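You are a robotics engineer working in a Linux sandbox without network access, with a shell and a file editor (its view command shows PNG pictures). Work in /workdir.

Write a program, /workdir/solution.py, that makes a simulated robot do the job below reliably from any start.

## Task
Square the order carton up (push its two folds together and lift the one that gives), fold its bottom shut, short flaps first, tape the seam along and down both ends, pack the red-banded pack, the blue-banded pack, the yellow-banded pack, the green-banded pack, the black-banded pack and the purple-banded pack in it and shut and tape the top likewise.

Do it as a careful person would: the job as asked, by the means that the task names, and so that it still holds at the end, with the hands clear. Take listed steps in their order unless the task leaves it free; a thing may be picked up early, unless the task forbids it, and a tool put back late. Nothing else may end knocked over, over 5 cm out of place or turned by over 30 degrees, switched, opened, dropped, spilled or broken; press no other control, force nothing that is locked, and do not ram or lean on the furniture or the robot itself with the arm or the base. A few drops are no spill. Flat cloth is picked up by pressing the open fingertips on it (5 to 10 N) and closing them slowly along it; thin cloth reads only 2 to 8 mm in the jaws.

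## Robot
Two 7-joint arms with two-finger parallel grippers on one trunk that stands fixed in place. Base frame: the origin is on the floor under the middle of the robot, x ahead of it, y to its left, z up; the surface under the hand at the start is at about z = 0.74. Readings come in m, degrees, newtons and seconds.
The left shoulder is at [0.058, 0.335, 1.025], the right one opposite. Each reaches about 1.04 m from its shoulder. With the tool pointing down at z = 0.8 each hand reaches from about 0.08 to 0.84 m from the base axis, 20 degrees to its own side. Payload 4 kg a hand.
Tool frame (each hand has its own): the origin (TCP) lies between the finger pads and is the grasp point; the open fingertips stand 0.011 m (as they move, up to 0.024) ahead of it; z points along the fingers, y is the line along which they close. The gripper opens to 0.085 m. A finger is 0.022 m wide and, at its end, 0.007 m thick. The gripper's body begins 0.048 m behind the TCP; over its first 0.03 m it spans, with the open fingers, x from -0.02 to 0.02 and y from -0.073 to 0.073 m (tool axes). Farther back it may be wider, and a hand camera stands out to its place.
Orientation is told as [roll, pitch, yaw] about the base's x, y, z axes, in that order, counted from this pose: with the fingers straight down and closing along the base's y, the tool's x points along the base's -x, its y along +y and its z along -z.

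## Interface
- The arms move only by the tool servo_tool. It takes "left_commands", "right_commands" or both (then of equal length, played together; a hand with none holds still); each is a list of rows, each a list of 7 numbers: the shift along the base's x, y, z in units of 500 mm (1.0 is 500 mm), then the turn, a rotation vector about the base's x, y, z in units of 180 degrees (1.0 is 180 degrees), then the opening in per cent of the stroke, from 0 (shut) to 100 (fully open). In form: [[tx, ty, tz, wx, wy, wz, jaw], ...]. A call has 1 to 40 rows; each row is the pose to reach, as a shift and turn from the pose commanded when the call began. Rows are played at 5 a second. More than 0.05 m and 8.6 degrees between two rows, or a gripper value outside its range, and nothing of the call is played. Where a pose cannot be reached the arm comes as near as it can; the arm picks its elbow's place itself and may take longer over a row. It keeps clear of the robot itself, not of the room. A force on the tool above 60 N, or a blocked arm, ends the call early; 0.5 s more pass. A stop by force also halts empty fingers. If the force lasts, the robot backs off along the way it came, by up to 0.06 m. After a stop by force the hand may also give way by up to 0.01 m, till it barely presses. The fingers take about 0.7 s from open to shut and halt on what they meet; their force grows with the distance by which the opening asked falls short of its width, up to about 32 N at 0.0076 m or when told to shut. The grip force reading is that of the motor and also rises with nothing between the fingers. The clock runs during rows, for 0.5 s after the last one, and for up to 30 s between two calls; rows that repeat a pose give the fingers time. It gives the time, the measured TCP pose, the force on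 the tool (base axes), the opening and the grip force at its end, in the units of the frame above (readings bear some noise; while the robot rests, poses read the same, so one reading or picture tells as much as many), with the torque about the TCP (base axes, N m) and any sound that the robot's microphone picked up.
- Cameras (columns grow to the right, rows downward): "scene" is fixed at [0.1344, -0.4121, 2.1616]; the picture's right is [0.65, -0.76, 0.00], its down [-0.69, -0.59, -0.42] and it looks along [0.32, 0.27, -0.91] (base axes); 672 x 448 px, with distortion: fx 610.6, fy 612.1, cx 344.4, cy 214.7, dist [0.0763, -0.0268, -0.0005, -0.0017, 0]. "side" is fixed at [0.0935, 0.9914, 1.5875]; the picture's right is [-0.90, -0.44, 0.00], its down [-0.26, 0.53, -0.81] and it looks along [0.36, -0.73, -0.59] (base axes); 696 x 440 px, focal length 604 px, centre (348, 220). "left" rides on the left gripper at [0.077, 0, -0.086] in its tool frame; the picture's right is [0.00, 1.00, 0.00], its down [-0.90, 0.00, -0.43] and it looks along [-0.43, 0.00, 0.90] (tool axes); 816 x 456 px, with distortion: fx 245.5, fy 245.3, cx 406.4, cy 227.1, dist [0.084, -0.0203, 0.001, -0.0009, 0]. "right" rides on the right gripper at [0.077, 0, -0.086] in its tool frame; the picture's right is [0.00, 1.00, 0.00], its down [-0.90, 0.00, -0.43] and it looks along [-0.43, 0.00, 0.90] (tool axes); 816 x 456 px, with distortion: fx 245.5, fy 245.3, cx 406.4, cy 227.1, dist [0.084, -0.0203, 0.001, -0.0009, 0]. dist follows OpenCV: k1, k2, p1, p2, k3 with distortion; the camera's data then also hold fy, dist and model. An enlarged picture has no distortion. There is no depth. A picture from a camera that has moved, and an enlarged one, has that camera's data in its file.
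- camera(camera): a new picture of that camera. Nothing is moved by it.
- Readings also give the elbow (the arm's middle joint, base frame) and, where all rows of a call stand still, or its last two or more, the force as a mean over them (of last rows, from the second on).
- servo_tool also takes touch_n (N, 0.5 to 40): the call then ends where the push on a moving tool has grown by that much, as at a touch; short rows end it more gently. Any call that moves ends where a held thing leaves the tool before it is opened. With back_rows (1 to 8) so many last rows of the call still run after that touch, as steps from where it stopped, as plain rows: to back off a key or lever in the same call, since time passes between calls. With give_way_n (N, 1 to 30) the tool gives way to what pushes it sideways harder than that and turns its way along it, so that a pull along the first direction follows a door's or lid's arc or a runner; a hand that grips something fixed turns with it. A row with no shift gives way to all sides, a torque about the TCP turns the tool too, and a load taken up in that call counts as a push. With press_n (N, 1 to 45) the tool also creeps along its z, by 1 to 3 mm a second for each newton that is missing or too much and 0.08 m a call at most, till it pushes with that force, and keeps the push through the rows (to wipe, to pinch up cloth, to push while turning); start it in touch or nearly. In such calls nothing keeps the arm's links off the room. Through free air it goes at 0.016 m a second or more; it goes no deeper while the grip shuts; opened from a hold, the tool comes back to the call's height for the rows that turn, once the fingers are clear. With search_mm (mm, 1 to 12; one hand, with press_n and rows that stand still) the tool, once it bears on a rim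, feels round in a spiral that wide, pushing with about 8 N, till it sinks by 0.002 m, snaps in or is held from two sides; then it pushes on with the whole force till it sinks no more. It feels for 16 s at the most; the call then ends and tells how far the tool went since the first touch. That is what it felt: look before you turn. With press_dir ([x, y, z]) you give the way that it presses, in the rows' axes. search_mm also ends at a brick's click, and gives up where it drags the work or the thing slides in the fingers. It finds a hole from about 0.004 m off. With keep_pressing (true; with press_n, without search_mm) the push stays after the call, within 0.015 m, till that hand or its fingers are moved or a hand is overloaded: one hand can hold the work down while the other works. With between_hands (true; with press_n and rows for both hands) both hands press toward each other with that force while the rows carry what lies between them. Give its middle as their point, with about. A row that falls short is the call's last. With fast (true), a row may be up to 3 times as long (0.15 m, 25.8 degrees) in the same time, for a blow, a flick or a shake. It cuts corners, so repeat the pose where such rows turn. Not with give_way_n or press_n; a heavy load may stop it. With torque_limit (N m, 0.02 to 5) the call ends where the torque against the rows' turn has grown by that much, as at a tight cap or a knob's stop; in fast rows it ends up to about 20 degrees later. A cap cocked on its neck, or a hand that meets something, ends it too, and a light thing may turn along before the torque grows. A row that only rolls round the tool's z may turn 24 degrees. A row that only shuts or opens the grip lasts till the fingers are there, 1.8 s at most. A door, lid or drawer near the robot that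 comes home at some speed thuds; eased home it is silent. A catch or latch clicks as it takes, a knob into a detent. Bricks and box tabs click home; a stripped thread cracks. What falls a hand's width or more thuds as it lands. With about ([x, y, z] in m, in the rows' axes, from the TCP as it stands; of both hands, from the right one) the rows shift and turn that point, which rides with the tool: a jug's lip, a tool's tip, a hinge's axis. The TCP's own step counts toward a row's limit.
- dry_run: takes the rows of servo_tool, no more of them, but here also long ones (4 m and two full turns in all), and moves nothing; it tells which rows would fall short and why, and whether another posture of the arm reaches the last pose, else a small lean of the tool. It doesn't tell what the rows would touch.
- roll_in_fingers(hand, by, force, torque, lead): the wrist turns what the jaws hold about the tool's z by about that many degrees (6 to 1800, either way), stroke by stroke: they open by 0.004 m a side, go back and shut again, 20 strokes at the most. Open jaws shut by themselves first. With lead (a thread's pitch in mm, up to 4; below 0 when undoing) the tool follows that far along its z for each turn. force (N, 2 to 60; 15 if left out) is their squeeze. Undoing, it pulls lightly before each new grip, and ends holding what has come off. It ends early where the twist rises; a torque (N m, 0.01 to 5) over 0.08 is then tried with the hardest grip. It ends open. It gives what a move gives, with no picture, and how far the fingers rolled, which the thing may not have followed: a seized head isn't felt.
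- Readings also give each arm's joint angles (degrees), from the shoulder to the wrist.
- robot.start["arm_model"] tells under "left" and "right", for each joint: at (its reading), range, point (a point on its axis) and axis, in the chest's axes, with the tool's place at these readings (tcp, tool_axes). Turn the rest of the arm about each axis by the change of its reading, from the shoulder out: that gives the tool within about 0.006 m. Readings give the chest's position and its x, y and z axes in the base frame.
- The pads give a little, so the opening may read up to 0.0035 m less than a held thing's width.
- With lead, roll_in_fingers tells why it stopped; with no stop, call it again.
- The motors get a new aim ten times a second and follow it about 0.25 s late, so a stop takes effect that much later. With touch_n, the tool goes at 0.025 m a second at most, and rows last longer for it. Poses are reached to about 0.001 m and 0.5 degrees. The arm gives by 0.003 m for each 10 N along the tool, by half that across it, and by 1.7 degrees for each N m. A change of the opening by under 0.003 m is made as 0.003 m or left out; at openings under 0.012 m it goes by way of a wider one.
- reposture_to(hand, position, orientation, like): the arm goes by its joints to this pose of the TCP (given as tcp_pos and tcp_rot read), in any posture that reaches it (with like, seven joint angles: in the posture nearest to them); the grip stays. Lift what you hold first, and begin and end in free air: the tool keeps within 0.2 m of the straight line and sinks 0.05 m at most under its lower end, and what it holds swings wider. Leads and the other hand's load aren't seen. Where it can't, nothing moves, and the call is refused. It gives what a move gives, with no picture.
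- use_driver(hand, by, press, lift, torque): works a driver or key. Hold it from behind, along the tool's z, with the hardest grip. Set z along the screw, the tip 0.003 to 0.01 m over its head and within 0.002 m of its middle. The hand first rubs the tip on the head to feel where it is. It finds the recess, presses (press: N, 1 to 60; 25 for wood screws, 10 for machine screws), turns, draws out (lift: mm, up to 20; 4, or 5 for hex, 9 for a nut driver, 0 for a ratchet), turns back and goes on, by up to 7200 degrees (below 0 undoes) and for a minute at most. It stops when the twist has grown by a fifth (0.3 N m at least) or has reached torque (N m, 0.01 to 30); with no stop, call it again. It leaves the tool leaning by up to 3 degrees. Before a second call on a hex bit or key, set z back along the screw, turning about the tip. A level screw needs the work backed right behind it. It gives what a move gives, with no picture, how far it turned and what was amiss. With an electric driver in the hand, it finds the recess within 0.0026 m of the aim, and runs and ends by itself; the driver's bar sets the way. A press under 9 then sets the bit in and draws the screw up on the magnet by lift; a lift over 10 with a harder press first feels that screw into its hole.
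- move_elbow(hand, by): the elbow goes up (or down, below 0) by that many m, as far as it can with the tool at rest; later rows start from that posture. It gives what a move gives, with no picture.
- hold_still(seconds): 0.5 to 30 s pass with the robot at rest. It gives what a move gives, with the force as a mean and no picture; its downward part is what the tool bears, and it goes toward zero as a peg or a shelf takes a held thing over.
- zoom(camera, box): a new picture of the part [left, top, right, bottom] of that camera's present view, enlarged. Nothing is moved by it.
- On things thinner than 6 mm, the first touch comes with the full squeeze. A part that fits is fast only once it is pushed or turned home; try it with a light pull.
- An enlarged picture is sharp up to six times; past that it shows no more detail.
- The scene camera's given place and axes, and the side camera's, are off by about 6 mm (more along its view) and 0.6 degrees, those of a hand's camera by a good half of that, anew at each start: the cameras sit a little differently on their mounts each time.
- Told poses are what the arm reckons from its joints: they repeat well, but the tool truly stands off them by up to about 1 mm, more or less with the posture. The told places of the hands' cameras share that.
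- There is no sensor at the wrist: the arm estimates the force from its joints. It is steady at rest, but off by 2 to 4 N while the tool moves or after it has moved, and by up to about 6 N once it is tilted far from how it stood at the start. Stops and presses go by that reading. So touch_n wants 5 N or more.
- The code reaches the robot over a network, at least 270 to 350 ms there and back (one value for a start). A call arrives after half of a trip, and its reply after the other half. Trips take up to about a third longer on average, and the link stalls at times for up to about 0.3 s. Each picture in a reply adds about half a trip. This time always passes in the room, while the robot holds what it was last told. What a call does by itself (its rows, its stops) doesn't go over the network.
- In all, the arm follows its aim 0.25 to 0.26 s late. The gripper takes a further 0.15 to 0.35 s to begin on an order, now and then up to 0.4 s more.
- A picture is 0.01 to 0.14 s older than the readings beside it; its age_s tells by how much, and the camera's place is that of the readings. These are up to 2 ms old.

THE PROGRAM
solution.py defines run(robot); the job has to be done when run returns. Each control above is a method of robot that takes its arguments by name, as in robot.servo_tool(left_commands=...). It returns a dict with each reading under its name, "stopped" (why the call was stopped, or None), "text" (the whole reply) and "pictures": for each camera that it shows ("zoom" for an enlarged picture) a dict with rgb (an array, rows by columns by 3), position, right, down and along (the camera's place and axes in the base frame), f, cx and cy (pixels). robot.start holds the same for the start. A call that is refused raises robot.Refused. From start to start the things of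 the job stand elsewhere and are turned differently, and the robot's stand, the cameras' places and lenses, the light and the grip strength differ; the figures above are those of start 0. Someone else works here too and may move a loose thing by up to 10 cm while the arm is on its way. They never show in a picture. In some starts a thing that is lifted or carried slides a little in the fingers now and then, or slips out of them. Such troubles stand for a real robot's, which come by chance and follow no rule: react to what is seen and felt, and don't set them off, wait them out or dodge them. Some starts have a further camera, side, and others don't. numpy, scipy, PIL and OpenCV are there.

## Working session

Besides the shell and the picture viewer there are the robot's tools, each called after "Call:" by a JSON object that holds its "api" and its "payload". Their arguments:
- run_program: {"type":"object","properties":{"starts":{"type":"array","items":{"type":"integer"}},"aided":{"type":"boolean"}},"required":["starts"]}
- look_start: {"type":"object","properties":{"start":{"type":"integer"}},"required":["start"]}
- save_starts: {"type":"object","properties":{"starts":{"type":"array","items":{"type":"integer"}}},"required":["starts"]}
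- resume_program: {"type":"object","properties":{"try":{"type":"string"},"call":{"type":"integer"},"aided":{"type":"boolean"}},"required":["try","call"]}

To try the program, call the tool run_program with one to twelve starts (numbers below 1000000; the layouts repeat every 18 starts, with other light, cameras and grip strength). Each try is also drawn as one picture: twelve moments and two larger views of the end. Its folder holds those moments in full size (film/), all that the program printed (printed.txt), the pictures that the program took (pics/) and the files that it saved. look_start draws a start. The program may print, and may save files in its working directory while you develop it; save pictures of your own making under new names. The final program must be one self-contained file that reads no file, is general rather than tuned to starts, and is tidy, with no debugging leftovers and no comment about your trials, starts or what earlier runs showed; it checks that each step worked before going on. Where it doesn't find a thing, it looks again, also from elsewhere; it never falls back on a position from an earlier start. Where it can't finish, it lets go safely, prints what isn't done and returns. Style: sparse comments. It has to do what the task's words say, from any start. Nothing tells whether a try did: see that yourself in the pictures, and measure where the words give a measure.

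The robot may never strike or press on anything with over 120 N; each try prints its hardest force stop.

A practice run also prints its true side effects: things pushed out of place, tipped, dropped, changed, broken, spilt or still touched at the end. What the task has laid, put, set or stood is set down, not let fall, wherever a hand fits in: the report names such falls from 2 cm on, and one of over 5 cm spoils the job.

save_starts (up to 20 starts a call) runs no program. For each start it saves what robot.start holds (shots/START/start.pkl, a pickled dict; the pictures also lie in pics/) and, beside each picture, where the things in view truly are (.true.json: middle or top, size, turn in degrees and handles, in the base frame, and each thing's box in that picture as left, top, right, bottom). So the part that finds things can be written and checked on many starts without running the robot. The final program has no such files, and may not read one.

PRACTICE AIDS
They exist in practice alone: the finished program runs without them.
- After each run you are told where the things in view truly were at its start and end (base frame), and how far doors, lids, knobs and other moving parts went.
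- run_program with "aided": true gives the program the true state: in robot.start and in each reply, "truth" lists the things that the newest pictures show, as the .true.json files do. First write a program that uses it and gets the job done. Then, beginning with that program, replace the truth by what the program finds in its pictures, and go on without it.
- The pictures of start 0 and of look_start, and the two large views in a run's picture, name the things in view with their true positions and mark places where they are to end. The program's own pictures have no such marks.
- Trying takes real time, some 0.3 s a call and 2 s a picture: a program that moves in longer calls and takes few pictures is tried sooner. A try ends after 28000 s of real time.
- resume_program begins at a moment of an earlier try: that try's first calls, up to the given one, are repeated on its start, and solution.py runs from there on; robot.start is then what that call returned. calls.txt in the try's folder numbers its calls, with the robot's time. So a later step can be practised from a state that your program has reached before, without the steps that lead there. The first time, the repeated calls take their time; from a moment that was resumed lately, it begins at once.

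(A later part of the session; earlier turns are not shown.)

```bash
cd /workdir && cat dev/steps.py
```

```text
class Carton:
    """The carton: t runs along the seam toward the robot's left, n across it; its flaps reach above its top."""

    def __init__(self, xy, yaw, top, reach=FLAP, half_wide=HALF_WIDE, creased=0, strip=0):
        self.top = self.place = V(xy[0], xy[1], top)
        self.yaw = yaw
        self.t = rot(Z, yaw) @ Y
        self.n = np.cross(self.t, Z)
        self.reach, self.half_wide, self.creased, self.strip = reach, half_wide, creased, strip

    def moved(self, xy, yaw):
        return Carton(xy, yaw, self.top[2], self.reach, self.half_wide, self.creased, self.strip)

    def folded(self, creased=4):
        return Carton(self.top, self.yaw, self.top[2], SPRUNG if creased == 4 else FLAP, creased=creased)

    def shut(self, strip=1):
        return Carton(self.top, self.yaw, self.top[2], 0, strip=strip)

    def at(self, t=0.0, n=0.0, h=0.0):
        return self.top + t * self.t + n * self.n + h * Z

    def flap(self, out, angle, radius, off=SKIN):
        """A point outside the flap whose wall faces out, folded in by that angle."""
        short = abs(out @ self.t) > 0.5
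        s, c = sincos(angle)
        hinge = self.top + (out * HALF_LONG - SHORT_DROP * Z if short else out * HALF_WIDE)
        return hinge + radius * (Z * c - out * s) + off * (out * c + Z * s)

    def distance(self, points):
        d = points - self.top
        beyond = np.stack([abs(d @ self.t) - HALF_LONG, abs(d @ self.n) - self.half_wide, d[..., 2] - self.reach], -1)
        return norm(np.maximum(beyond, 0)) + np.minimum(beyond.max(-1), 0)

    def rim(self, view):
        """How well the upright flaps' edges show where they should, the best first."""
        edges = agreement(view, partial(flaps_outline, 0), V(*self.top[:2], self.yaw, 0)[None], self.top[2], 0.006)
        return -np.sort(-edges[:, 0])

    def locate(self, view, spread=0.12):
        yaws = self.yaw + np.arange(-30, 31, 6)
        if self.reach:
            return locate(view, partial(flaps_outline, self.creased), self.top, spread, yaws, free=(1, 1, 1, 1))
        view.learn("board", grid(self.top, self.t, self.n, (0.08, 0.08), 0.01))
        return locate(view, partial(top_outline, self.half_wide, self.strip), self.at(h=SKIN), spread, yaws)


class Leaflet(Fit):
    def distance(self, points):
        x, y, z = np.moveaxis((points - self.place) @ rot(Z, self.yaw), -1, 0)
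        return np.max([0.45 * z - 0.89 * x, abs(y) - 0.21, z - 0.28], 0)


def squaring(flat, tube, gun):
    """Both hands' paths, stage by stage. Each fingertip's edge sits in the groove of a fold, clear of the gun's roll,
    and the carton is drawn to the tube's place while it opens."""
    roll = (gun.place + rot(Z, gun.yaw) @ ROLL - flat.place) @ rot(Z, flat.yaw)
    x = max((0, 0.012, -0.012, 0.024, -0.024), key=lambda x: min(np.hypot(abs(roll[0] - x) - 0.038, roll[1] + 0.236), 0.064))

    def tips(side, y, height, tilt, f=0.0):
        across = rot(Z, flat.yaw + f * (tube.yaw - flat.yaw)) @ Y
        middle = flat.place + f * (tube.at(-0.09) - flat.place)
        return tips_at(V(*middle[:2], TABLE + height) + x * np.cross(across, Z) + y * across, leaning(side * across, tilt), 80, -PAD)

    def arc(angle, f=1.0, radius=0.177):
        s, c = sincos(angle)
        return tips(-1, -0.02 - radius * c, 0.0036 + radius * s, np.clip(45 - angle / 2, -15, 12), f)

    rising = ((28, 0), (36, 0.12), (44, 0.32), (53, 0.56), (62, 0.8), (71, 1), (80, 1), (87, 1))
    return {"left": [[tips(1, 0.19, 0.2, 8)], [tips(1, 0.18, 0.08, 8)],
                     [tips(1, 0.18, 0.016, 8), tips(1, 0.212, 0.015, 8), tips(1, 0.212, 0.0038, 8)],
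                     [tips(1, 0.196, 0.0038, 8), tips(1, 0.19, 0.0038, 8), tips(1, 0.184, 0.0038, 9.5)],
                     [tips(1, 0.2, 0.005, 10, f) for _, f in rising] + [tips(1, 0.23, 0.06, 15, 1), tips(1, 0.4, 0.22, 10, 1)]],
            "right": [[tips(-1, -0.19, 0.2, 8)], [tips(-1, -0.16, 0.08, 6)],
                      [tips(-1, -0.16, 0.025, 6), tips(-1, -0.214, 0.025, 8), tips(-1, -0.214, 0.01, 12)],
                      [tips(-1, -0.196, 0.01, 12), tips(-1, -0.19, 0.058, 12), tips(-1, -0.184, 0.058, 12)],
                      [arc(a, f) for a, f in rising],
                      [arc(a) for a in (100, 112, 124, 130, 137)], [arc(a) for a in (130, 120, 110, 100, 90)],
                      [arc(90, 1, 0.19)], [arc(90, 1, 0.27)]]}


def quarter_turn(bot, start, goal, rising, half, grip, camera, slants):
    """Squeezes the carton between the hands, turns its rising side up and sets it down at the goal.

    half is its half size along rising, across and up; each hand's slant toward its camera has a first and a last value.
    """
    hinge = np.cross(rising, Z)

    def pose(hand, angle, gap, lift=0.0):
        f, (s, c) = angle / 90, sincos(angle)
        R = rot(Z, f * (goal.yaw - start.yaw)) @ rot(hinge, angle)
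        out = hinge * np.sign(hinge[1]) * SIDE[hand]
        lean, square = sincos(np.interp(f, (0, 1), slants[hand]))
        middle = V(*(start.top + f * (goal.top - start.top))[:2], TABLE + half[0] * s + half[2] * c + lift)
        touch = grip[0] * rising + grip[1] * Z + out * (half[1] + gap + PAD * abs(lean))
        return tips_at(middle + R @ touch, R @ pointing(-out * square - camera * lean, camera), 60)

    closing = {h: [pose(h, 0, 0.03, 0.04), pose(h, 0, 0.02), pose(h, 0, -0.005)] for h in SIDE}
    turning = {h: [pose(h, a, -0.005, 0.012) for a in range(0, 91, 10)] for h in SIDE}
    leaving = {h: [pose(h, 90, -0.005, -0.001), pose(h, 90, 0.012), pose(h, 90, 0.03, 0.05)] for h in SIDE}
    for h in SIDE:
        bot.reach(h, closing[h] + turning[h] + leaving[h])
    bot.move(0.08, hold=2, **{h: closing[h][:2] for h in SIDE})
    loose = bot.squeeze(hinge)
    bot.move(0.02, hold=3, **{h: closing[h][2] for h in SIDE})
    show(bot, 'squeeze %.1f' % (bot.squeeze(hinge) - loose))
    if bot.squeeze(hinge) - loose < 3:
        bot.move(0.05, **{h: closing[h][1::-1] for h in SIDE})
        raise Trouble("the hands do not hold the carton")
    bot.move(0.06, 25, **turning)
    show(bot, 'turned')
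    bot.move(0.03, **leaving)


def slide_by_flap(bot, c, goal):
    """Pinches the left short flap and slides the open carton to the goal."""
    def pinch(k, jaw, up=0.0):
        return k.flap(k.t, 0, FLAP - 0.012 + up, 0), leaning(-k.n, 15, k.n), jaw

    way = [Carton(c.top + f * (goal.top - c.top), c.yaw + f * (goal.yaw - c.yaw), c.top[2]) for f in np.linspace(0, 1, 7)]
    bot.reach("left", [pinch(c, 60, 0.06)] + [pinch(k, 0) for k in way] + [pinch(goal, 60, 0.06)])
    bot.move(0.1, left=pinch(c, 60))
    bot.grip("left", 0)
    show(bot, 'pinch')
    bot.move(0.08, 25, left=[pinch(k, 0) for k in way])
    bot.grip("left", 60)
    bot.move(0.1, left=pinch(goal, 60, 0.06))


def folding(c):
    """The hands' paths that crease the short flaps, hold them down and crease the long ones over them."""
    t, n = c.t, c.n

    def push(out, angle, off=SKIN):
        edge = -PAD * np.clip((55 - angle) / 10, -1, 1)
        radius = np.interp(angle, (0, 45, 65), (0.082, 0.066, 0.046))
        return tips_at(c.flap(out, angle, radius, off), leaning(out, 35), 80, edge)

    def hook(out, toward, lean, angle, off=SKIN, radius=0.07, along=0.0):
        R = leaning(toward, lean, out)
        low = -0.007 * np.sign(R[2, 1])
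        return tips_at(c.flap(out, angle, radius, off) - along * toward, R, 0, -PAD, low * min(1, angle / 45))

    def straddle(h):
        jaw = np.interp(h, (0.015, 0.035, 0.05), (70, 82, 100))
        return tips_at(c.at(0.005 * (h > 0.055), 0.033, h - SHORT_DROP + SKIN), leaning(t, 3 + 180 * h, n), jaw)

    angles = (0, 15, 30, 45, 60, 75, 90, 103)
    left = [shifted(push(t, 0, 0.03), 0.06 * Z), push(t, 0, 0.02)] + [push(t, a) for a in angles]
    right = [hook(-t, -n, 30, 0, 0.02, r, 0.035) for r in (0.13, 0.07)] + [hook(-t, -n, 30, a, along=0.035) for a in angles]
    near = [push(-n, 0, 0.04)] + [push(-n, a) for a in (0, 15, 30, 45, 60, 78, 99)]
    far = ([hook(n, t, 35, 0, 0.032, r) for r in (0.125, 0.075)]
           + [hook(n, t, 35, a, radius=0.075) for a in (0, 15, 30, 45, 60, 75, 92)])
    return ([left, left[-2:3:-1], [shifted(left[4], 0.03 * Z), *map(straddle, (0.085, 0.06, 0.048, 0.035, 0.015, -0.009))],
             [straddle(0.13)] + far[:2], far[2:], far[-2:3:-1] + [shifted(far[4], 0.05 * Z)]],
            [right, right[-2:3:-1] + [shifted(right[4], 0.08 * Z), shifted(right[4], 0.08 * Z - 0.2 * n)],
             near, near[-2:2:-1] + [shifted(near[3], 0.05 * Z - 0.1 * n)]])


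GUN_SLANT, HANDLE_WIDTHS, TAB, TAPE_PRESS = 44, (0.016, 0.028), 0.064, 10
GUN_BALLS = [(ROLL, 0.06), (V(0.23, -0.025, 0), 0.035), (V(-0.045, 0, 0), 0.02)]


def gun_grasp(gun, jaw, up=0.0, slant=GUN_SLANT, camera=-X):
    axes = rot(Z, gun.yaw)
    return gun.place + axes @ GUN_GRIP + up * Z, axes @ leaning(-X, slant, camera), jaw


def gun_lift(gun):
    return [gun_grasp(gun, 0, 0.1), shifted(gun_grasp(gun, 0, 0.22), V(0.04, 0.03, 0))]


def gun_in_hand(slide=0.0, pitch=0.0):
    """The gun's place and axes in the tool frame, slid toward its nose and turned between the pads."""
    axes = leaning(-X, GUN_SLANT).T @ rot(-Y, pitch)
    return axes @ (slide * X - GUN_GRIP), axes


def locate_roller(view, tool):
    axes = tool[1] @ gun_in_hand()[1]
    view = view.within(tool[0] + axes @ (ROLLER * Y - GUN_GRIP * Z), axes @ rot(X, 90))
    return locate(view, roller_outline, 0 * X, (0.04, 0), range(-24, 25, 3), free=(1, 0, 0.6, 0))


def roller_at(c, held, along, height, lean, aside=0.0):
    """Waypoint that puts the roller over the seam, the handle leaning ahead."""
    s, co = sincos(lean)
    nose, back = -Z * co - c.t * s, Z * s - c.t * co
    R = np.column_stack([nose, back, np.cross(nose, back)]) @ held[1].T
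    return c.at(along, aside, height) - R @ (held[0] + held[1] @ ROLLER), R, 0


def tape_strokes(c, held):
    """The roller's way: into sight, to the first end, up it and to the middle, on and down the other end, and off."""
    end, top = HALF_LONG + SKIN + ROLLER_RADIUS, SKIN + ROLLER_RADIUS
    wall = end - 0.013
    strokes = ([(-0.05, 0.09, 0, 0.03), (0, 0.038, 15, 0.03)],
               [(-end - 0.025, 0.04, -3), (-end - 0.015, -TAB, -3), (-wall, -TAB, -3)],
               [(-wall, -0.002, -3), (-end + 0.012, top - 0.007, 3), (-end + 0.022, top - 0.006, 12), (0, top - 0.006, 15)],
               [(0.05, top - 0.006, 35), (end - 0.022, top - 0.007, 50), (end - 0.009, top - 0.008, 55),
                (end + 0.003, 0, 57), (end + 0.003, -0.013, 57), (wall, -0.013, 57), (wall, -TAB, 57)],
               [(0.15, -0.06, 48), (0.16, 0.06, 25), (0.02, 0.08, 5)])
    return [[roller_at(c, held, *w) for w in stroke] for stroke in strokes]


def taped(c, views):
    """Whether the tape shows on the seam and on each end."""
    end = HALF_LONG + SKIN
    parts = [[c.at(t, 0, SKIN) for t in np.linspace(-0.1, 0.1, 21)]]
    parts += [[c.at(t, 0, -h) for h in np.linspace(0.012, 0.042, 7)] for t in (end, -end)]
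    for points in parts:
        warmth = np.array([v.sample("warmth", np.array(points)[:, None] + V(-0.045, 0, 0.045)[:, None] * c.n) for v in views])
        if np.mean(np.fmax.reduce(warmth[..., 1] - warmth[..., ::2].mean(2)) > 0.2) < 0.85:
            return False
    return True


def astride(c, height, jaw=90):
    """The left hand over both long flaps."""
    return tips_at(c.at(0.088, 0, SKIN + height), leaning(c.t, 38, -c.t), jaw, -PAD)


def beside(c, height):
    """The left hand over the far flap, out of the gun's way."""
    return tips_at(c.at(0.06, 0.076, SKIN + height), leaning(unit(c.t + c.n), 32, c.n - c.t), 0, 0, -0.007)


# Packs: three lie along the seam on the floor, three across them.
FLOOR = TABLE + 0.006
PACK_IN_HAND, PACK_WIDTHS = V(0.0135, 0, 0), (0.04, 0.058)
PACK_BALLS = [(*(PACK_IN_HAND + x * X), 0.03) for x in (-0.06, 0, 0.06)]


def pack_grasp(middle, axis, jaw, tilt=0.0, up=0.0):
    """The camera looks along the axis; tilt turns the hand about it."""
    R = rot(axis, tilt) @ pointing(-Z, axis)
    return middle + up * Z - R @ PACK_IN_HAND, R, jaw


def layer_of(c, slot):
    """The middle of a pack's layer, and the directions along and across its packs."""
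    upper = slot // 3
    return V(*c.top[:2], FLOOR + (1 + 2 * upper) * PACK_RADIUS), *((c.n, c.t) if upper else (c.t, c.n))


def stowing(c, slot, side, sign, slid=0 * X, lying=None):
    """Paths that lower a pack, let it go, roll it from where it lies to the wall on that side, and leave.

    The lower packs lie ahead of the middle, so that the upper ones stay in the notches beyond their ends.
    """
    upper, (rest, along, across) = slot // 3, layer_of(c, slot)
    lean = side * sign * np.cross(across, Z) @ along
    clear = c.top[2] + FLAP + PACK_RADIUS - rest[2]
    drop, wall, skew, ahead = (0.048, 0.046, 35, 0) if upper else (0.028, 0.031, 0, 0.014)

    def pose(out, up, tilt, jaw, turn=0.0):
        middle = rest + side * out * across + (up < 0.1) * sign * ahead * along
        return pack_grasp(middle, sign * rot(Z, turn) @ along, jaw, lean * tilt, up)

    low, behind = 0.004 if side else 0.009, max((drop if lying is None else lying) - 0.046, -0.036)
    way = [pose(0, clear + 0.04, 0, 0, skew), pose(0, clear - 0.035, 0, 0, skew), pose(0, clear - 0.05, 0, 0),
           pose(drop, 0.054, 10, 0), pose(drop, low, 10, 0), pose(drop, low, 10, 68), pose(drop - 0.008, 0.053, 10, 68)]
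    way = [shifted(w, -w[1] @ slid) for w in way]
    roll = [pose(behind, 0.057, 0, 0), pose(behind, 0.013, 0, 0), pose(wall, 0.013, 8, 0), pose(wall - 0.012, 0.017, 6, 0)]
    return way[:5], way[5:], roll if side else [], [pose(0, clear + 0.04, 0, 0 if side else 68)]


def slide_of(before, after):
    """How far the pack has slid between the pads from one view to the other, both in the tool frame."""
    x, (s, c) = np.linspace(-0.023, 0.07, 94)[:, None, None], sincos(np.linspace(-50, 50, 25)[:, None])
    skin = PACK_IN_HAND + x * X + np.interp(x, (0.02, 0.03, 0.067), (PACK_RADIUS, 0.0225, 0.018)) * (s * Y - c * Z)

    def pattern(view, slide):
        tone = np.nan_to_num(view.sample("tone", skin + slide))
        return unit(np.tanh(3 * (tone - cv2.GaussianBlur(tone, (0, 0), 4))).ravel())

    first, slides = pattern(before, 0 * X), grid(0 * X, X, Z, (0.018, 0.018), 0.001).reshape(-1, 3)
    return best_of(Fit(slide, 0, 0, first @ pattern(after, slide)) for slide in slides)


def locate_packed(c, view, slot):
    """Where a pack lies in the carton, or None."""
    fit = locate(view, partial(band_outline, PACKS[slot]), layer_of(c, slot)[0], 0.12, *LOOSE[PACKS[slot] + " pack"][2:])
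    return fit if fit.score > 0.4 and c.distance(fit.place + rot(Z, fit.yaw)[:, 0] * np.mean(BAND)) < 0 else None
```

```bash
cd /workdir && cat dev/core.py
```

```text
"""Squares a carton, tapes its bottom, packs it and tapes its top."""
from collections import namedtuple
from contextlib import suppress
from copy import copy
from functools import partial

import cv2
import numpy as np
from scipy.optimize import least_squares
from scipy.spatial.transform import Rotation

X, Y, Z = np.eye(3)
DOWN = np.diag([-1.0, 1.0, -1.0])
SIDE, OTHER = {"left": 1, "right": -1}, {"left": "right", "right": "left"}
TABLE = 0.74

# Arm: upper arm, forearm, wrist to TCP; the mast stands behind the chest.
UPPER, FORE, HAND = 0.4208, 0.3143, 0.3095
MAST = np.array([-0.06, 0.0])
PAD = 0.011
ELBOW_IN, ELBOW_OUT = -0.05, 0.42
# Degrees a row; a joint that has to go faster makes the arm swing its elbow.
JOINT_STEP = 7
HAND_BALLS = np.array([(0, 0, -0.23, 0.05), (0.02, 0, -0.16, 0.07), (0.077, 0, -0.086, 0.025),
                       (0, 0, -0.08, 0.07), (0, 0.035, 0, 0.025), (0, -0.035, 0, 0.025)])

Plan = namedtuple("Plan", "q margin cost acts")


class Trouble(Exception):
    pass


def require(condition, complaint):
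    if not condition:
        raise Trouble(complaint)


def V(*values):
    return np.array(values, float)


def norm(v):
    return np.linalg.norm(v, axis=-1)


def unit(v):
    v = np.asarray(v, float)
    return v / np.maximum(norm(v), 1e-12)[..., None]


def sincos(degrees):
    return np.sin(np.radians(degrees)), np.cos(np.radians(degrees))


def rot(axis, degrees):
    return Rotation.from_rotvec(unit(axis) * np.radians(degrees)).as_matrix()


def rotvec(R):
    return Rotation.from_matrix(R).as_rotvec()


def heading(v):
    return np.degrees(np.arctan2(v[1], v[0]))


def wrap(degrees, period=360):
    return (degrees + period / 2) % period - period / 2


def pointing(fingers, camera):
    """Tool axes with the fingers along one direction and the camera toward another."""
    z = unit(fingers)
    x = unit(camera - z * (camera @ z))
    return np.column_stack([x, np.cross(z, x), z])


def leaning(toward, degrees, camera=None):
    s, c = sincos(degrees)
    return pointing(-toward * s - Z * c, toward if camera is None else camera)


def tip_length(jaw):
    return 0.0245 - 0.05715 * (1 - np.sqrt(1 - ((jaw * 0.000425 - 0.005) / 0.05715) ** 2))


def tips_at(point, R, jaw, x=0.0, y=0.0):
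    """Waypoint that puts the place (x, y) of the fingertips' end on a point."""
    return point - R @ V(x, y, tip_length(jaw)), R, jaw


def shifted(waypoint, by):
    return (waypoint[0] + by, *waypoint[1:])


def steps_between(a, b, step, turn):
    angle = np.degrees(norm(rotvec(b[1] @ a[1].T)))
    return max(1, int(np.ceil(max(norm(b[0] - a[0]) / step, angle / turn) - 1e-6)))


def between(a, b, count):
    turn = rotvec(b[1] @ a[1].T)
    return [(a[0] + f * (b[0] - a[0]), Rotation.from_rotvec(f * turn).as_matrix() @ a[1], *b[2:])
            for f in np.arange(1, count + 1) / count]


def filled(path):
    poses = [path[0]]
    for a, b in zip(path, path[1:]):
        poses += between(a, b, steps_between(a, b, 0.025, 5))
    return poses


def free_ways(a, b, side):
    """Ways from a to b: straight or bowed, rolling the hand one way round or the other."""
    axis = np.cross(a[1][:, 2], b[1][:, 2])
    tilt = np.degrees(np.arctan2(norm(axis), a[1][:, 2] @ b[1][:, 2]))
    roll = np.degrees(rotvec((rot(axis, tilt) @ a[1]).T @ b[1])[2])
    bows = 0 * Z, V(-0.02, 0, 0.1), V(-0.1, 0, 0.04), V(-0.02, 0.1 * side, 0.05)
    return [[(a[0] + f * (b[0] - a[0]) + 2 * np.sqrt(f - f * f) * bow, rot(axis, f * tilt) @ a[1] @ rot(Z, f * r), b[2])
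             for f in np.arange(1, 9) / 8]
            for bow in bows for r in (roll, roll - np.copysign(360, roll))]


def awkwardness(q):
    """A shoulder or wrist that is bent backward, or an elbow turned in, leaves few ways on."""
    return 12 * (q[1] < 0) + 25 * (q[5] < 0) + 0.15 * max(q[2] - 25, 0)


def merit(plan):
    return min(plan.margin, 20) - plan.cost - awkwardness(plan.q)


def thinned(plans):
    """The best plan for each posture."""
    return list({tuple(np.round(p.q / 15)): p for p in sorted(plans, key=merit)}.values())


class Arm:
    """Kinematics of one arm, for many postures at a time."""

    def __init__(self, model, chest, axes):
        self.zero = V(*model["at"])
        self.low, self.high = np.array(model["range"]).T
        self.points = np.array(model["point"]) @ axes + chest
        self.axes = unit(np.array(model["axis"]) @ axes)
        self.tcp = V(*model["tcp"]) @ axes + chest
        self.tool = (np.array(model["tool_axes"]) @ axes).T

    def forward(self, q):
        R, t = np.tile(np.eye(3), (len(q), 1, 1)), np.zeros((len(q), 3))
        points, axes = [], []
        for point, axis, angle in zip(self.points, self.axes, (q - self.zero).T):
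            points.append(R @ point + t)
            axes.append(R @ axis)
            s, c = sincos(angle[:, None, None])
            K = np.cross(np.eye(3), axis)
            R = R @ (np.eye(3) + s * K + (1 - c) * (K @ K))
            t = points[-1] - R @ point
        return R @ self.tcp + t, R @ self.tool, np.stack(points, 1), np.stack(axes, 1)

    def solve(self, q, pose, elbow=None, rounds=3):
        """Least joint motion to a pose, which is also how the arm follows its rows."""
        for _ in range(rounds):
            p, R, points, axes = self.forward(q)
            J = [np.cross(axes, p[:, None] - points), 0.3 * axes]
            e = [pose[0] - p, 0.3 * rotvec(pose[1] @ R.transpose(0, 2, 1))]
            if elbow is not None:
                J.append(0.1 * np.cross(axes, points[:, 3:4] - points) * (np.arange(7) < 3)[:, None])
                e.append(0.1 * (elbow - points[:, 3]))
            J, e = np.concatenate(J, 2), np.concatenate(e, 1)
            dq = np.linalg.solve(J @ J.transpose(0, 2, 1) + 2e-5 * np.eye(7), J @ e[..., None])[..., 0]
            q = q + np.degrees(dq * np.minimum(1, 0.3 / (abs(dq).max(1, keepdims=True) + 1e-9)))
        return q, norm(e[:, :6])

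    def postures(self, pose):
        shoulder = self.points[1]
        line = pose[0] - HAND * pose[1][:, 2] - shoulder
        along = (UPPER ** 2 - FORE ** 2 + line @ line) / (2 * norm(line))
        u = unit(line)
        up = unit(Z - u * u[2])
        s, c = sincos(np.arange(-80, 81, 10)[:, None])
        elbows = shoulder + along * u + np.sqrt(max(UPPER ** 2 - along ** 2, 1e-6)) * (c * up + s * np.cross(up, u))
        q = self.solve(np.tile(self.zero, (len(s), 1)), pose, elbows, 40)[0]
        q = np.where(wrap(q[:, 1:2]) > 0, q, q * V(1, -1, 1, 1, 1, 1, 1) + V(180, 0, 180, 0, 0, 0, 0))
        q = np.where(wrap(q[:, 5:6]) > 0, q, q * V(1, 1, 1, 1, 1, -1, 1) + V(0, 0, 0, 0, 180, 0, 180))
        return wrap(self.solve(q, pose, rounds=4)[0])

    def drawn_in(self, pose, most=0.69):
        """The pose, shifted level toward the shoulder as far as the arm needs."""
        line = pose[0] - HAND * pose[1][:, 2] - self.points[1]
        excess = norm(line[:2]) - np.sqrt(most ** 2 - line[2] ** 2)
        return shifted(pose, -max(excess, 0) * unit(line * V(1, 1, 0)))

    def slack(self, q):
        """Degrees left to the nearest joint's end."""
        return (np.minimum(q - self.low, self.high - q) * V(1, 1, 1, 3, 1, 2, 1)).min(1)

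    def bend(self, q):
        """Degrees from a straight shoulder or wrist, where the arm's way cannot be foreseen."""
        return 1 + abs(q[:, [1, 5]]).min(1)

    def balls(self, q, load):
        """Middles and radii of balls that cover the arm, the hand and its load."""
        p, R, points, _ = self.forward(q)
        links = [points[:, i] + f * (points[:, i + 2] - points[:, i]) for i in (1, 3) for f in (0.25, 0.5, 0.75, 1)]
        tool = V(*HAND_BALLS, *load)
        middles = np.concatenate([np.stack(links, 1), p[:, None] + tool[:, :3] @ R.transpose(0, 2, 1)], 1)
        return middles, np.r_[np.full(len(links), 0.05), tool[:, 3]]


class Bot:
    """Moves the hands through waypoints (position, axes, opening) given in the base frame."""

    def __init__(self, robot):
        self.robot = robot
        self.now = start = robot.start
        chest, axes = V(*start["chest position"]), np.array(start["chest axes"])
        self.arm = {h: Arm(start["arm_model"][h], chest, axes) for h in SIDE}
        self.aim = {h: (*self.pose(h), 100.0) for h in SIDE}
        self.load = {h: [] for h in SIDE}
        self.way_back = {}
        self.wall = -np.inf
        self.elbow_out = dict.fromkeys(SIDE, ELBOW_IN)
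        self.things = []

    def pose(self, hand):
        R = Rotation.from_euler("xyz", self.now[hand + "_tcp_rot"], degrees=True).as_matrix()
        return V(*self.now[hand + "_tcp_pos"]), R @ DOWN

    def joints(self, hand):
        return np.array([self.now[hand + "_joint angles"]], float)

    def force(self, hand):
        return V(*self.now[hand + "_ft_force"])

    def squeeze(self, line):
        return (self.force("left") - self.force("right")) @ line * np.sign(line[1]) / 2

    def width(self, hand):
        return self.now[hand + "_gripper_width"]

    def move(self, speed=0.2, turn=40, hold=0, touch=None, **paths):
        """Plays the hands' waypoints together; returns whether a touch ended them."""
        paths = {h: p if isinstance(p, list) else [p] for h, p in paths.items()}
        last, rows, q = dict(self.aim), {h: [] for h in SIDE}, {h: self.joints(h) for h in paths}
        for i in range(max(map(len, paths.values()))):
            goal = {h: paths[h][i] if i < len(paths.get(h, ())) else last[h] for h in SIDE}
            count, haste = max(steps_between(last[h], goal[h], speed / 5, turn / 5) for h in SIDE), 1
            for h in paths:
                for pose in between(last[h], goal[h], count):
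                    before, q[h] = q[h], self.arm[h].solve(q[h], pose)[0]
                    haste = np.clip(abs(q[h] - before).max() / JOINT_STEP, haste, 4)
            for h in SIDE:
                rows[h] += between(last[h], goal[h], int(np.ceil(count * haste)))
            last = goal
        rows = {h: r + r[-1:] * hold for h, r in rows.items()}
        hands, stops = list(paths), 0
        while rows["left"]:
            done = self.play({h: rows[h][:40] for h in hands}, touch)
            rows = {h: r[done:] for h, r in rows.items()}
            stopped = self.now["stopped"]
            self.check_loads()
            if stopped and "as much as was asked" in stopped:
                return True
            if stopped:
                stops += 1
                if "left the tool" not in stopped or stops > 6:
                    raise Trouble(stopped.split(";")[0])
                hands = list(SIDE)
                count = max(steps_between(self.aim[h], rows[h][0], speed / 5, turn / 5) for h in SIDE)
                rows = {h: between(self.aim[h], r[0], count) + r[1:] for h, r in rows.items()}
        return False

    def play(self, rows, touch):
        """One call; returns how many rows were played."""
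        commands = {"touch_n": touch} if touch else {}
        for h, poses in rows.items():
            p0, R0, _ = self.aim[h]
            commands[h + "_commands"] = [np.r_[(p - p0) / 0.5, rotvec(R @ R0.T) / np.pi, jaw].tolist()
                                         for p, R, jaw in poses]
        self.now = self.robot.servo_tool(**commands)
        text, stopped = self.now["text"], self.now["stopped"]
        done = len(poses)
        if stopped:
            words = stopped.split()
            done = int(words[3].strip(":,")) - 1 if words[:3] == ["stopped", "in", "row"] else done - 1
        for h, poses in rows.items():
            self.aim[h] = poses[min(done, len(poses) - 1)]
        if stopped or "hand out of reach" in text:
            self.aim = {h: (*self.pose(h), self.aim[h][2]) for h in SIDE}
        if not stopped and "hand out of reach" in text:
            raise Trouble("a pose is out of reach")
        return done

    def check_loads(self):
        for h in SIDE:
            if self.load[h] and (h + " hand): the held thing left" in (self.now["stopped"] or "") or self.width(h) < 0.012):
                self.now = self.robot.hold_still(seconds=1)
                if self.width(h) < 0.012 or self.now[h + "_gripper_force"] < 3:
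                    self.load[h] = []
                    raise Trouble("the %s hand lost its load" % h)

    def shift(self, speed=0.2, hold=0, **by):
        self.move(speed, hold=hold, **{h: shifted(self.aim[h], d) for h, d in by.items()})

    def grip(self, hand, jaw):
        self.move(hold=2, **{hand: (*self.aim[hand][:2], jaw)})

    def room(self, hand, q, travelling=True):
        """Least clearance of the arm in mm; on free ways the things on the table count too."""
        middles, radii = self.arm[hand].balls(q, self.load[hand])
        elbow = 0.25 * np.minimum(SIDE[hand] * middles[:, 3:4, 1] - self.elbow_out[hand], middles[:, 3:4, 2] - TABLE - 0.3) + radii
        gaps = [middles[..., 1] - self.wall, np.minimum(norm(middles[..., :2] - MAST) - 0.06, elbow)]
        if travelling:
            other = OTHER[hand]
            theirs, their_radii = self.arm[other].balls(self.joints(other), self.load[other])
            gaps.append((norm(middles[:, :, None] - theirs[0]) - their_radii).min(2) - 0.01)
            gaps.append(middles[..., 2] - TABLE - 0.06)
            gaps += [thing.distance(middles) for thing in self.things]
        return 1000 * (np.array(gaps) - radii).min(2)

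    def margin(self, hand, q, allowance):
        room = self.room(hand, q, False) if allowance is None else self.room(hand, q) + allowance
        return np.minimum(self.arm[hand].slack(q), room.min(0))

    def foresee(self, hand, q, path, allowance=None):
        """Worst margin (degrees or mm) along a path for each posture, and the postures at its end."""
        arm, margins = self.arm[hand], []
        for pose in filled(path):
            after, miss = arm.solve(q, pose)
            margins += [self.margin(hand, after, allowance), 40 - abs(after - q).max(1), 50 - 2e4 * miss, arm.bend(after)]
            q = after
        return np.min(margins, 0), q

    def swung(self, hand, plans, goals, allowance):
        """The plans, carried on by the joints straight to each of these postures."""
        more = []
        for plan in plans:
            ways = np.linspace(plan.q + 0 * goals, goals, 21).reshape(-1, 7)
            tcp = self.arm[hand].forward(ways)[0].reshape(21, -1, 3)
            stray = norm(tcp - np.linspace(tcp[0], tcp[-1], 21)).max(0)
            sink = np.minimum(tcp[0, :, 2], tcp[-1, :, 2]) - tcp[..., 2].min(0)
            room = self.margin(hand, ways, allowance).reshape(21, -1).min(0)
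            margins = np.min([room, 1000 * (0.19 - stray), 1000 * (0.05 - sink)], 0)
            more += [Plan(q, min(m, plan.margin), plan.cost + 2 + 0.01 * norm(q - plan.q), plan.acts + [(self.swing, q)])
                     for q, m in zip(goals, margins) if m > 0]
        return thinned(more)

    def elbowed(self, hand, plans, pose, allowance):
        """The plans, and each followed by raising or lowering the elbow, which stays on its side of the top."""
        arm, more = self.arm[hand], list(plans)
        for step in (8, -8) if plans else ():
            q = np.array([p.q for p in plans])
            margins = np.array([p.margin for p in plans])
            shoulder, elbow, wrist = arm.forward(q)[2][:, 1::2].transpose(1, 0, 2)
            across = unit(np.cross(wrist - shoulder, Z))
            aside = ((elbow - shoulder) * across).sum(1)
            for k in range(1, 11):
                place = shoulder + Rotation.from_rotvec(unit(wrist - shoulder) * np.radians(step * k)).apply(elbow - shoulder)
                q = arm.solve(arm.solve(q, pose, place)[0], pose, rounds=1)[0]
                sure = np.minimum(abs(aside), ((place - shoulder) * across).sum(1) * np.sign(aside)) > 0.015
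                margins = np.where(sure, np.min([margins, self.margin(hand, q, allowance), arm.bend(q)], 0), -1)
                more += [Plan(q[i], margins[i], p.cost + 1 + 0.1 * k, p.acts + [(self.elbow_to, place[i, 2])])
                         for i, p in enumerate(plans) if margins[i] > 0]
        return thinned(more)

    def followed(self, hand, plans, path, allowance=None, acts=(), cost=0):
        """The plans that can go on along a path."""
        if not plans:
            return []
        margins, ends = self.foresee(hand, np.array([p.q for p in plans]), path, allowance)
        return [Plan(q, min(m, p.margin), p.cost + cost, p.acts + list(acts))
                for p, m, q in zip(plans, margins, ends) if m > 0]

    def travelled(self, hand, plans, start, goal, effort, allowance=None):
        """The plans, carried on through free air; more effort brings in the elbow and longer ways."""
        ways = free_ways(start, goal, SIDE[hand])[:1 if effort < 2 else 2 if allowance is None else None]
        if effort >= 2:
            plans = self.elbowed(hand, plans, start, allowance)
        plans = thinned([p for i, way in enumerate(ways)
                         for p in self.followed(hand, plans, [start] + way, allowance, [(self.glide, way)], 0.3 * i)])
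        return self.elbowed(hand, plans, goal, allowance) if effort else plans

    def onward(self, hand, plans, paths, effort):
        """The plans from which all the paths can be run, with the margin that is left for that."""
        plans = self.followed(hand, plans, paths[0], acts=[None])
        for before, path in zip(paths, paths[1:]):
            plans = self.followed(hand, self.travelled(hand, plans, before[-1], path[0], effort + 1), path)
        return [p._replace(acts=p.acts[:p.acts.index(None)]) for p in plans]

    def plans(self, hand, paths, goals, effort, allowance):
        """Ways to the first path; efforts 3 to 5 swing by the joints at the goal, at the start or all the way."""
        plans, start = self.present(hand), self.aim[hand]
        if effort >= 4:
            plans = self.swung(hand, plans, self.arm[hand].postures(start) if effort == 4 else goals, allowance)
        if effort < 5:
            plans = self.travelled(hand, plans, start, paths[0][0], effort, allowance)
        if effort == 3:
            plans = self.swung(hand, sorted(plans, key=merit)[-3:], goals, allowance)
        return self.onward(hand, plans, paths, effort)

    def present(self, hand):
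        return [Plan(self.joints(hand)[0], 99, 0, [])]

    def reach(self, hand, *paths, detour=True):
        """Goes through free air to the first path's start, in a posture that suits all the paths."""
        paths = [p if isinstance(p, list) else [p] for p in paths]
        goals = self.arm[hand].postures(paths[0][0])
        efforts, failed = (0, 1, 2, 3, 4) if self.load[hand] else (0, 1, 2, 5, 3, 4), []
        for _ in range(9):
            ends = np.minimum(self.room(hand, self.joints(hand)), self.room(hand, goals).max(1, keepdims=True))
            allowance, found = np.maximum(0, 16 - ends), []
            for effort in efforts:
                if effort not in failed and not any(p.margin > 9 and awkwardness(p.q) < 3 for p, _ in found):
                    found += [(p, effort) for p in self.plans(hand, paths, goals, effort, allowance)]
            if detour and not self.load[hand] and not any(p.margin > 5 and awkwardness(p.q) < 5 for p, _ in found):
                self.park(hand)
                detour, failed = False, []
                continue
            if not found:
                break
            best, effort = max(found, key=lambda f: merit(f[0]))
            before = self.joints(hand)
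            if not self.carry_out(hand, best.acts, allowance):
                if abs(self.joints(hand) - before).max() < 2:
                    failed.append(effort)
                continue
            if best.acts[-1][0] != self.glide:
                self.move(**{hand: paths[0][0]})
            if any(p.margin > min(7, best.margin / 2) for p in self.onward(hand, self.present(hand), paths, effort)):
                return
        raise Trouble("the %s arm finds no clear way" % hand)

    def comfort(self, hand, *paths):
        """The margin with which the paths can be run from the best posture."""
        plans = [Plan(q, 99, 0, []) for q in self.arm[hand].postures(paths[0][0])]
        return max([min(p.margin, 25) for p in self.onward(hand, plans, paths, 1)], default=0)

    def clearance(self, path):
        """Millimetres between the hand and the things on the table."""
        middles = np.array([p + HAND_BALLS[:, :3] @ R.T for p, R, _ in path])
        return 1000 * min([(thing.distance(middles) - HAND_BALLS[:, 3]).min() for thing in self.things], default=1)

    def easiest(self, hand, options):
        """The first of these paths that the arm runs with ease, or else the least cramped."""
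        margins = []
        for path in options:
            clearance = self.clearance(path)
            margins.append(min(clearance, self.comfort(hand, path)) if clearance > 0 else clearance)
            if margins[-1] > 15:
                break
        require(max(margins) > 0, "the %s hand has no room" % hand)
        return options[np.argmax(margins)]

    def park(self, hand):
        place = V(0.42, max(0.34 * SIDE[hand], self.wall + 0.22), 1.06)
        if norm(self.aim[hand][0] - place) > 0.005:
            self.reach(hand, (place, pointing(-Z, X), 100), detour=False)

    def rise(self, hand, height):
        p, R, jaw = self.aim[hand]
        jaw = jaw if self.load[hand] else max(jaw, 40)
        self.grip(hand, jaw)
        if self.now[hand + "_elbow"][1] < self.wall + 0.05:
            self.elbow_to(hand, self.now[hand + "_elbow"][2] + 0.05)
        self.move(0.1, **{hand: self.arm[hand].drawn_in((V(*p[:2], max(p[2] + 0.02, height)), R, jaw), 0.72)})

    def part(self):
        """Draws the higher hand aside where the arms have come too close to go on."""
        (left, left_radii), (right, right_radii) = (self.arm[h].balls(self.joints(h), []) for h in SIDE)
        lines = left[0][:, None] - right[0]
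        gaps = norm(lines) - left_radii[:, None] - right_radii
        if gaps.min() < 0.03:
            hand = max(SIDE, key=lambda h: self.aim[h][0][2])
            self.shift(0.1, **{hand: 0.06 * SIDE[hand] * unit(lines.reshape(-1, 3)[gaps.argmin()] * V(1, 1, 0))})

    def pick(self, hand, grasp, widths, load):
        """Goes down to a grasp with open jaws, which then have to shut to within the widths."""
        self.move(0.1, **{hand: shifted(grasp, 0.045 * unit(self.aim[hand][0] - grasp[0]))})
        require(not self.move(0.025, touch=15, **{hand: grasp}), "something is in the %s hand's way" % hand)
        self.grip(hand, 0)
        if not widths[0] < self.width(hand) < widths[1]:
            self.grip(hand, grasp[2])
            raise Trouble("the %s hand missed its grasp" % hand)
        self.load[hand] = load

    def lay_back(self, hand):
        *way, rest, away = self.way_back[hand]
        self.reach(hand, way + [rest])
        self.move(0.1, **{hand: way + [shifted(rest, 0.025 * Z)]})
        self.set_down(hand, rest, away)

    def set_down(self, hand, rest, away):
        self.move(0.025, touch=15, **{hand: rest})
        self.load[hand] = []
        self.grip(hand, away[2])
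        self.move(0.15, **{hand: away})

    def ease(self, hand, path):
        """Moves the elbow, with the hand at rest, if the path needs it."""
        aim = self.aim[hand]
        plans = self.followed(hand, self.elbowed(hand, self.present(hand), aim, None), [aim] + path)
        require(plans, "the %s arm cannot go on" % hand)
        for act, what in max(plans, key=merit).acts:
            act(hand, what)
            self.move(**{hand: aim})

    def carry_out(self, hand, acts, allowance):
        """Stops short, and says so, where the arm stands too differently from the plan."""
        with suppress(self.robot.Refused):
            for act, what in acts:
                if act != self.glide:
                    act(hand, what)
                elif not self.glide(hand, what, allowance):
                    return False
            return True
        return False

    def glide(self, hand, way, allowance):
        """Goes bit by bit where a slightly different posture would not get through."""
        while way:
            postures = self.joints(hand) + np.outer((0, 10, -10), np.arange(7) == 2)
            margins = self.foresee(hand, postures, [self.aim[hand]] + way, allowance)[0]
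            if margins[0] <= 0:
                return False
            count = len(way) if margins.min() > -10 or len(filled([self.aim[hand]] + way)) < 10 else 2
            self.move(**{hand: way[:count]})
            way = way[count:]
        return True

    def elbow_to(self, hand, height):
        by = height - self.now[hand + "_elbow"][2]
        self.settle(hand, self.robot.move_elbow(hand=hand, by=float(by + np.copysign(0.004, by))))

    def swing(self, hand, q):
        p, R = self.arm[hand].forward(q[None])[:2]
        angles = Rotation.from_matrix(R[0] @ DOWN).as_euler("xyz", degrees=True)
        self.settle(hand, self.robot.reposture_to(hand=hand, position=p[0].tolist(),
                                                  orientation=angles.tolist(), like=q.tolist()))

    def settle(self, hand, reply):
        self.now = reply
        for h in SIDE if reply["stopped"] else [hand]:
            self.aim[h] = (*self.pose(h), self.aim[h][2])
        self.check_loads()
        if reply["stopped"]:
            raise Trouble(reply["stopped"].split(";")[0])
```

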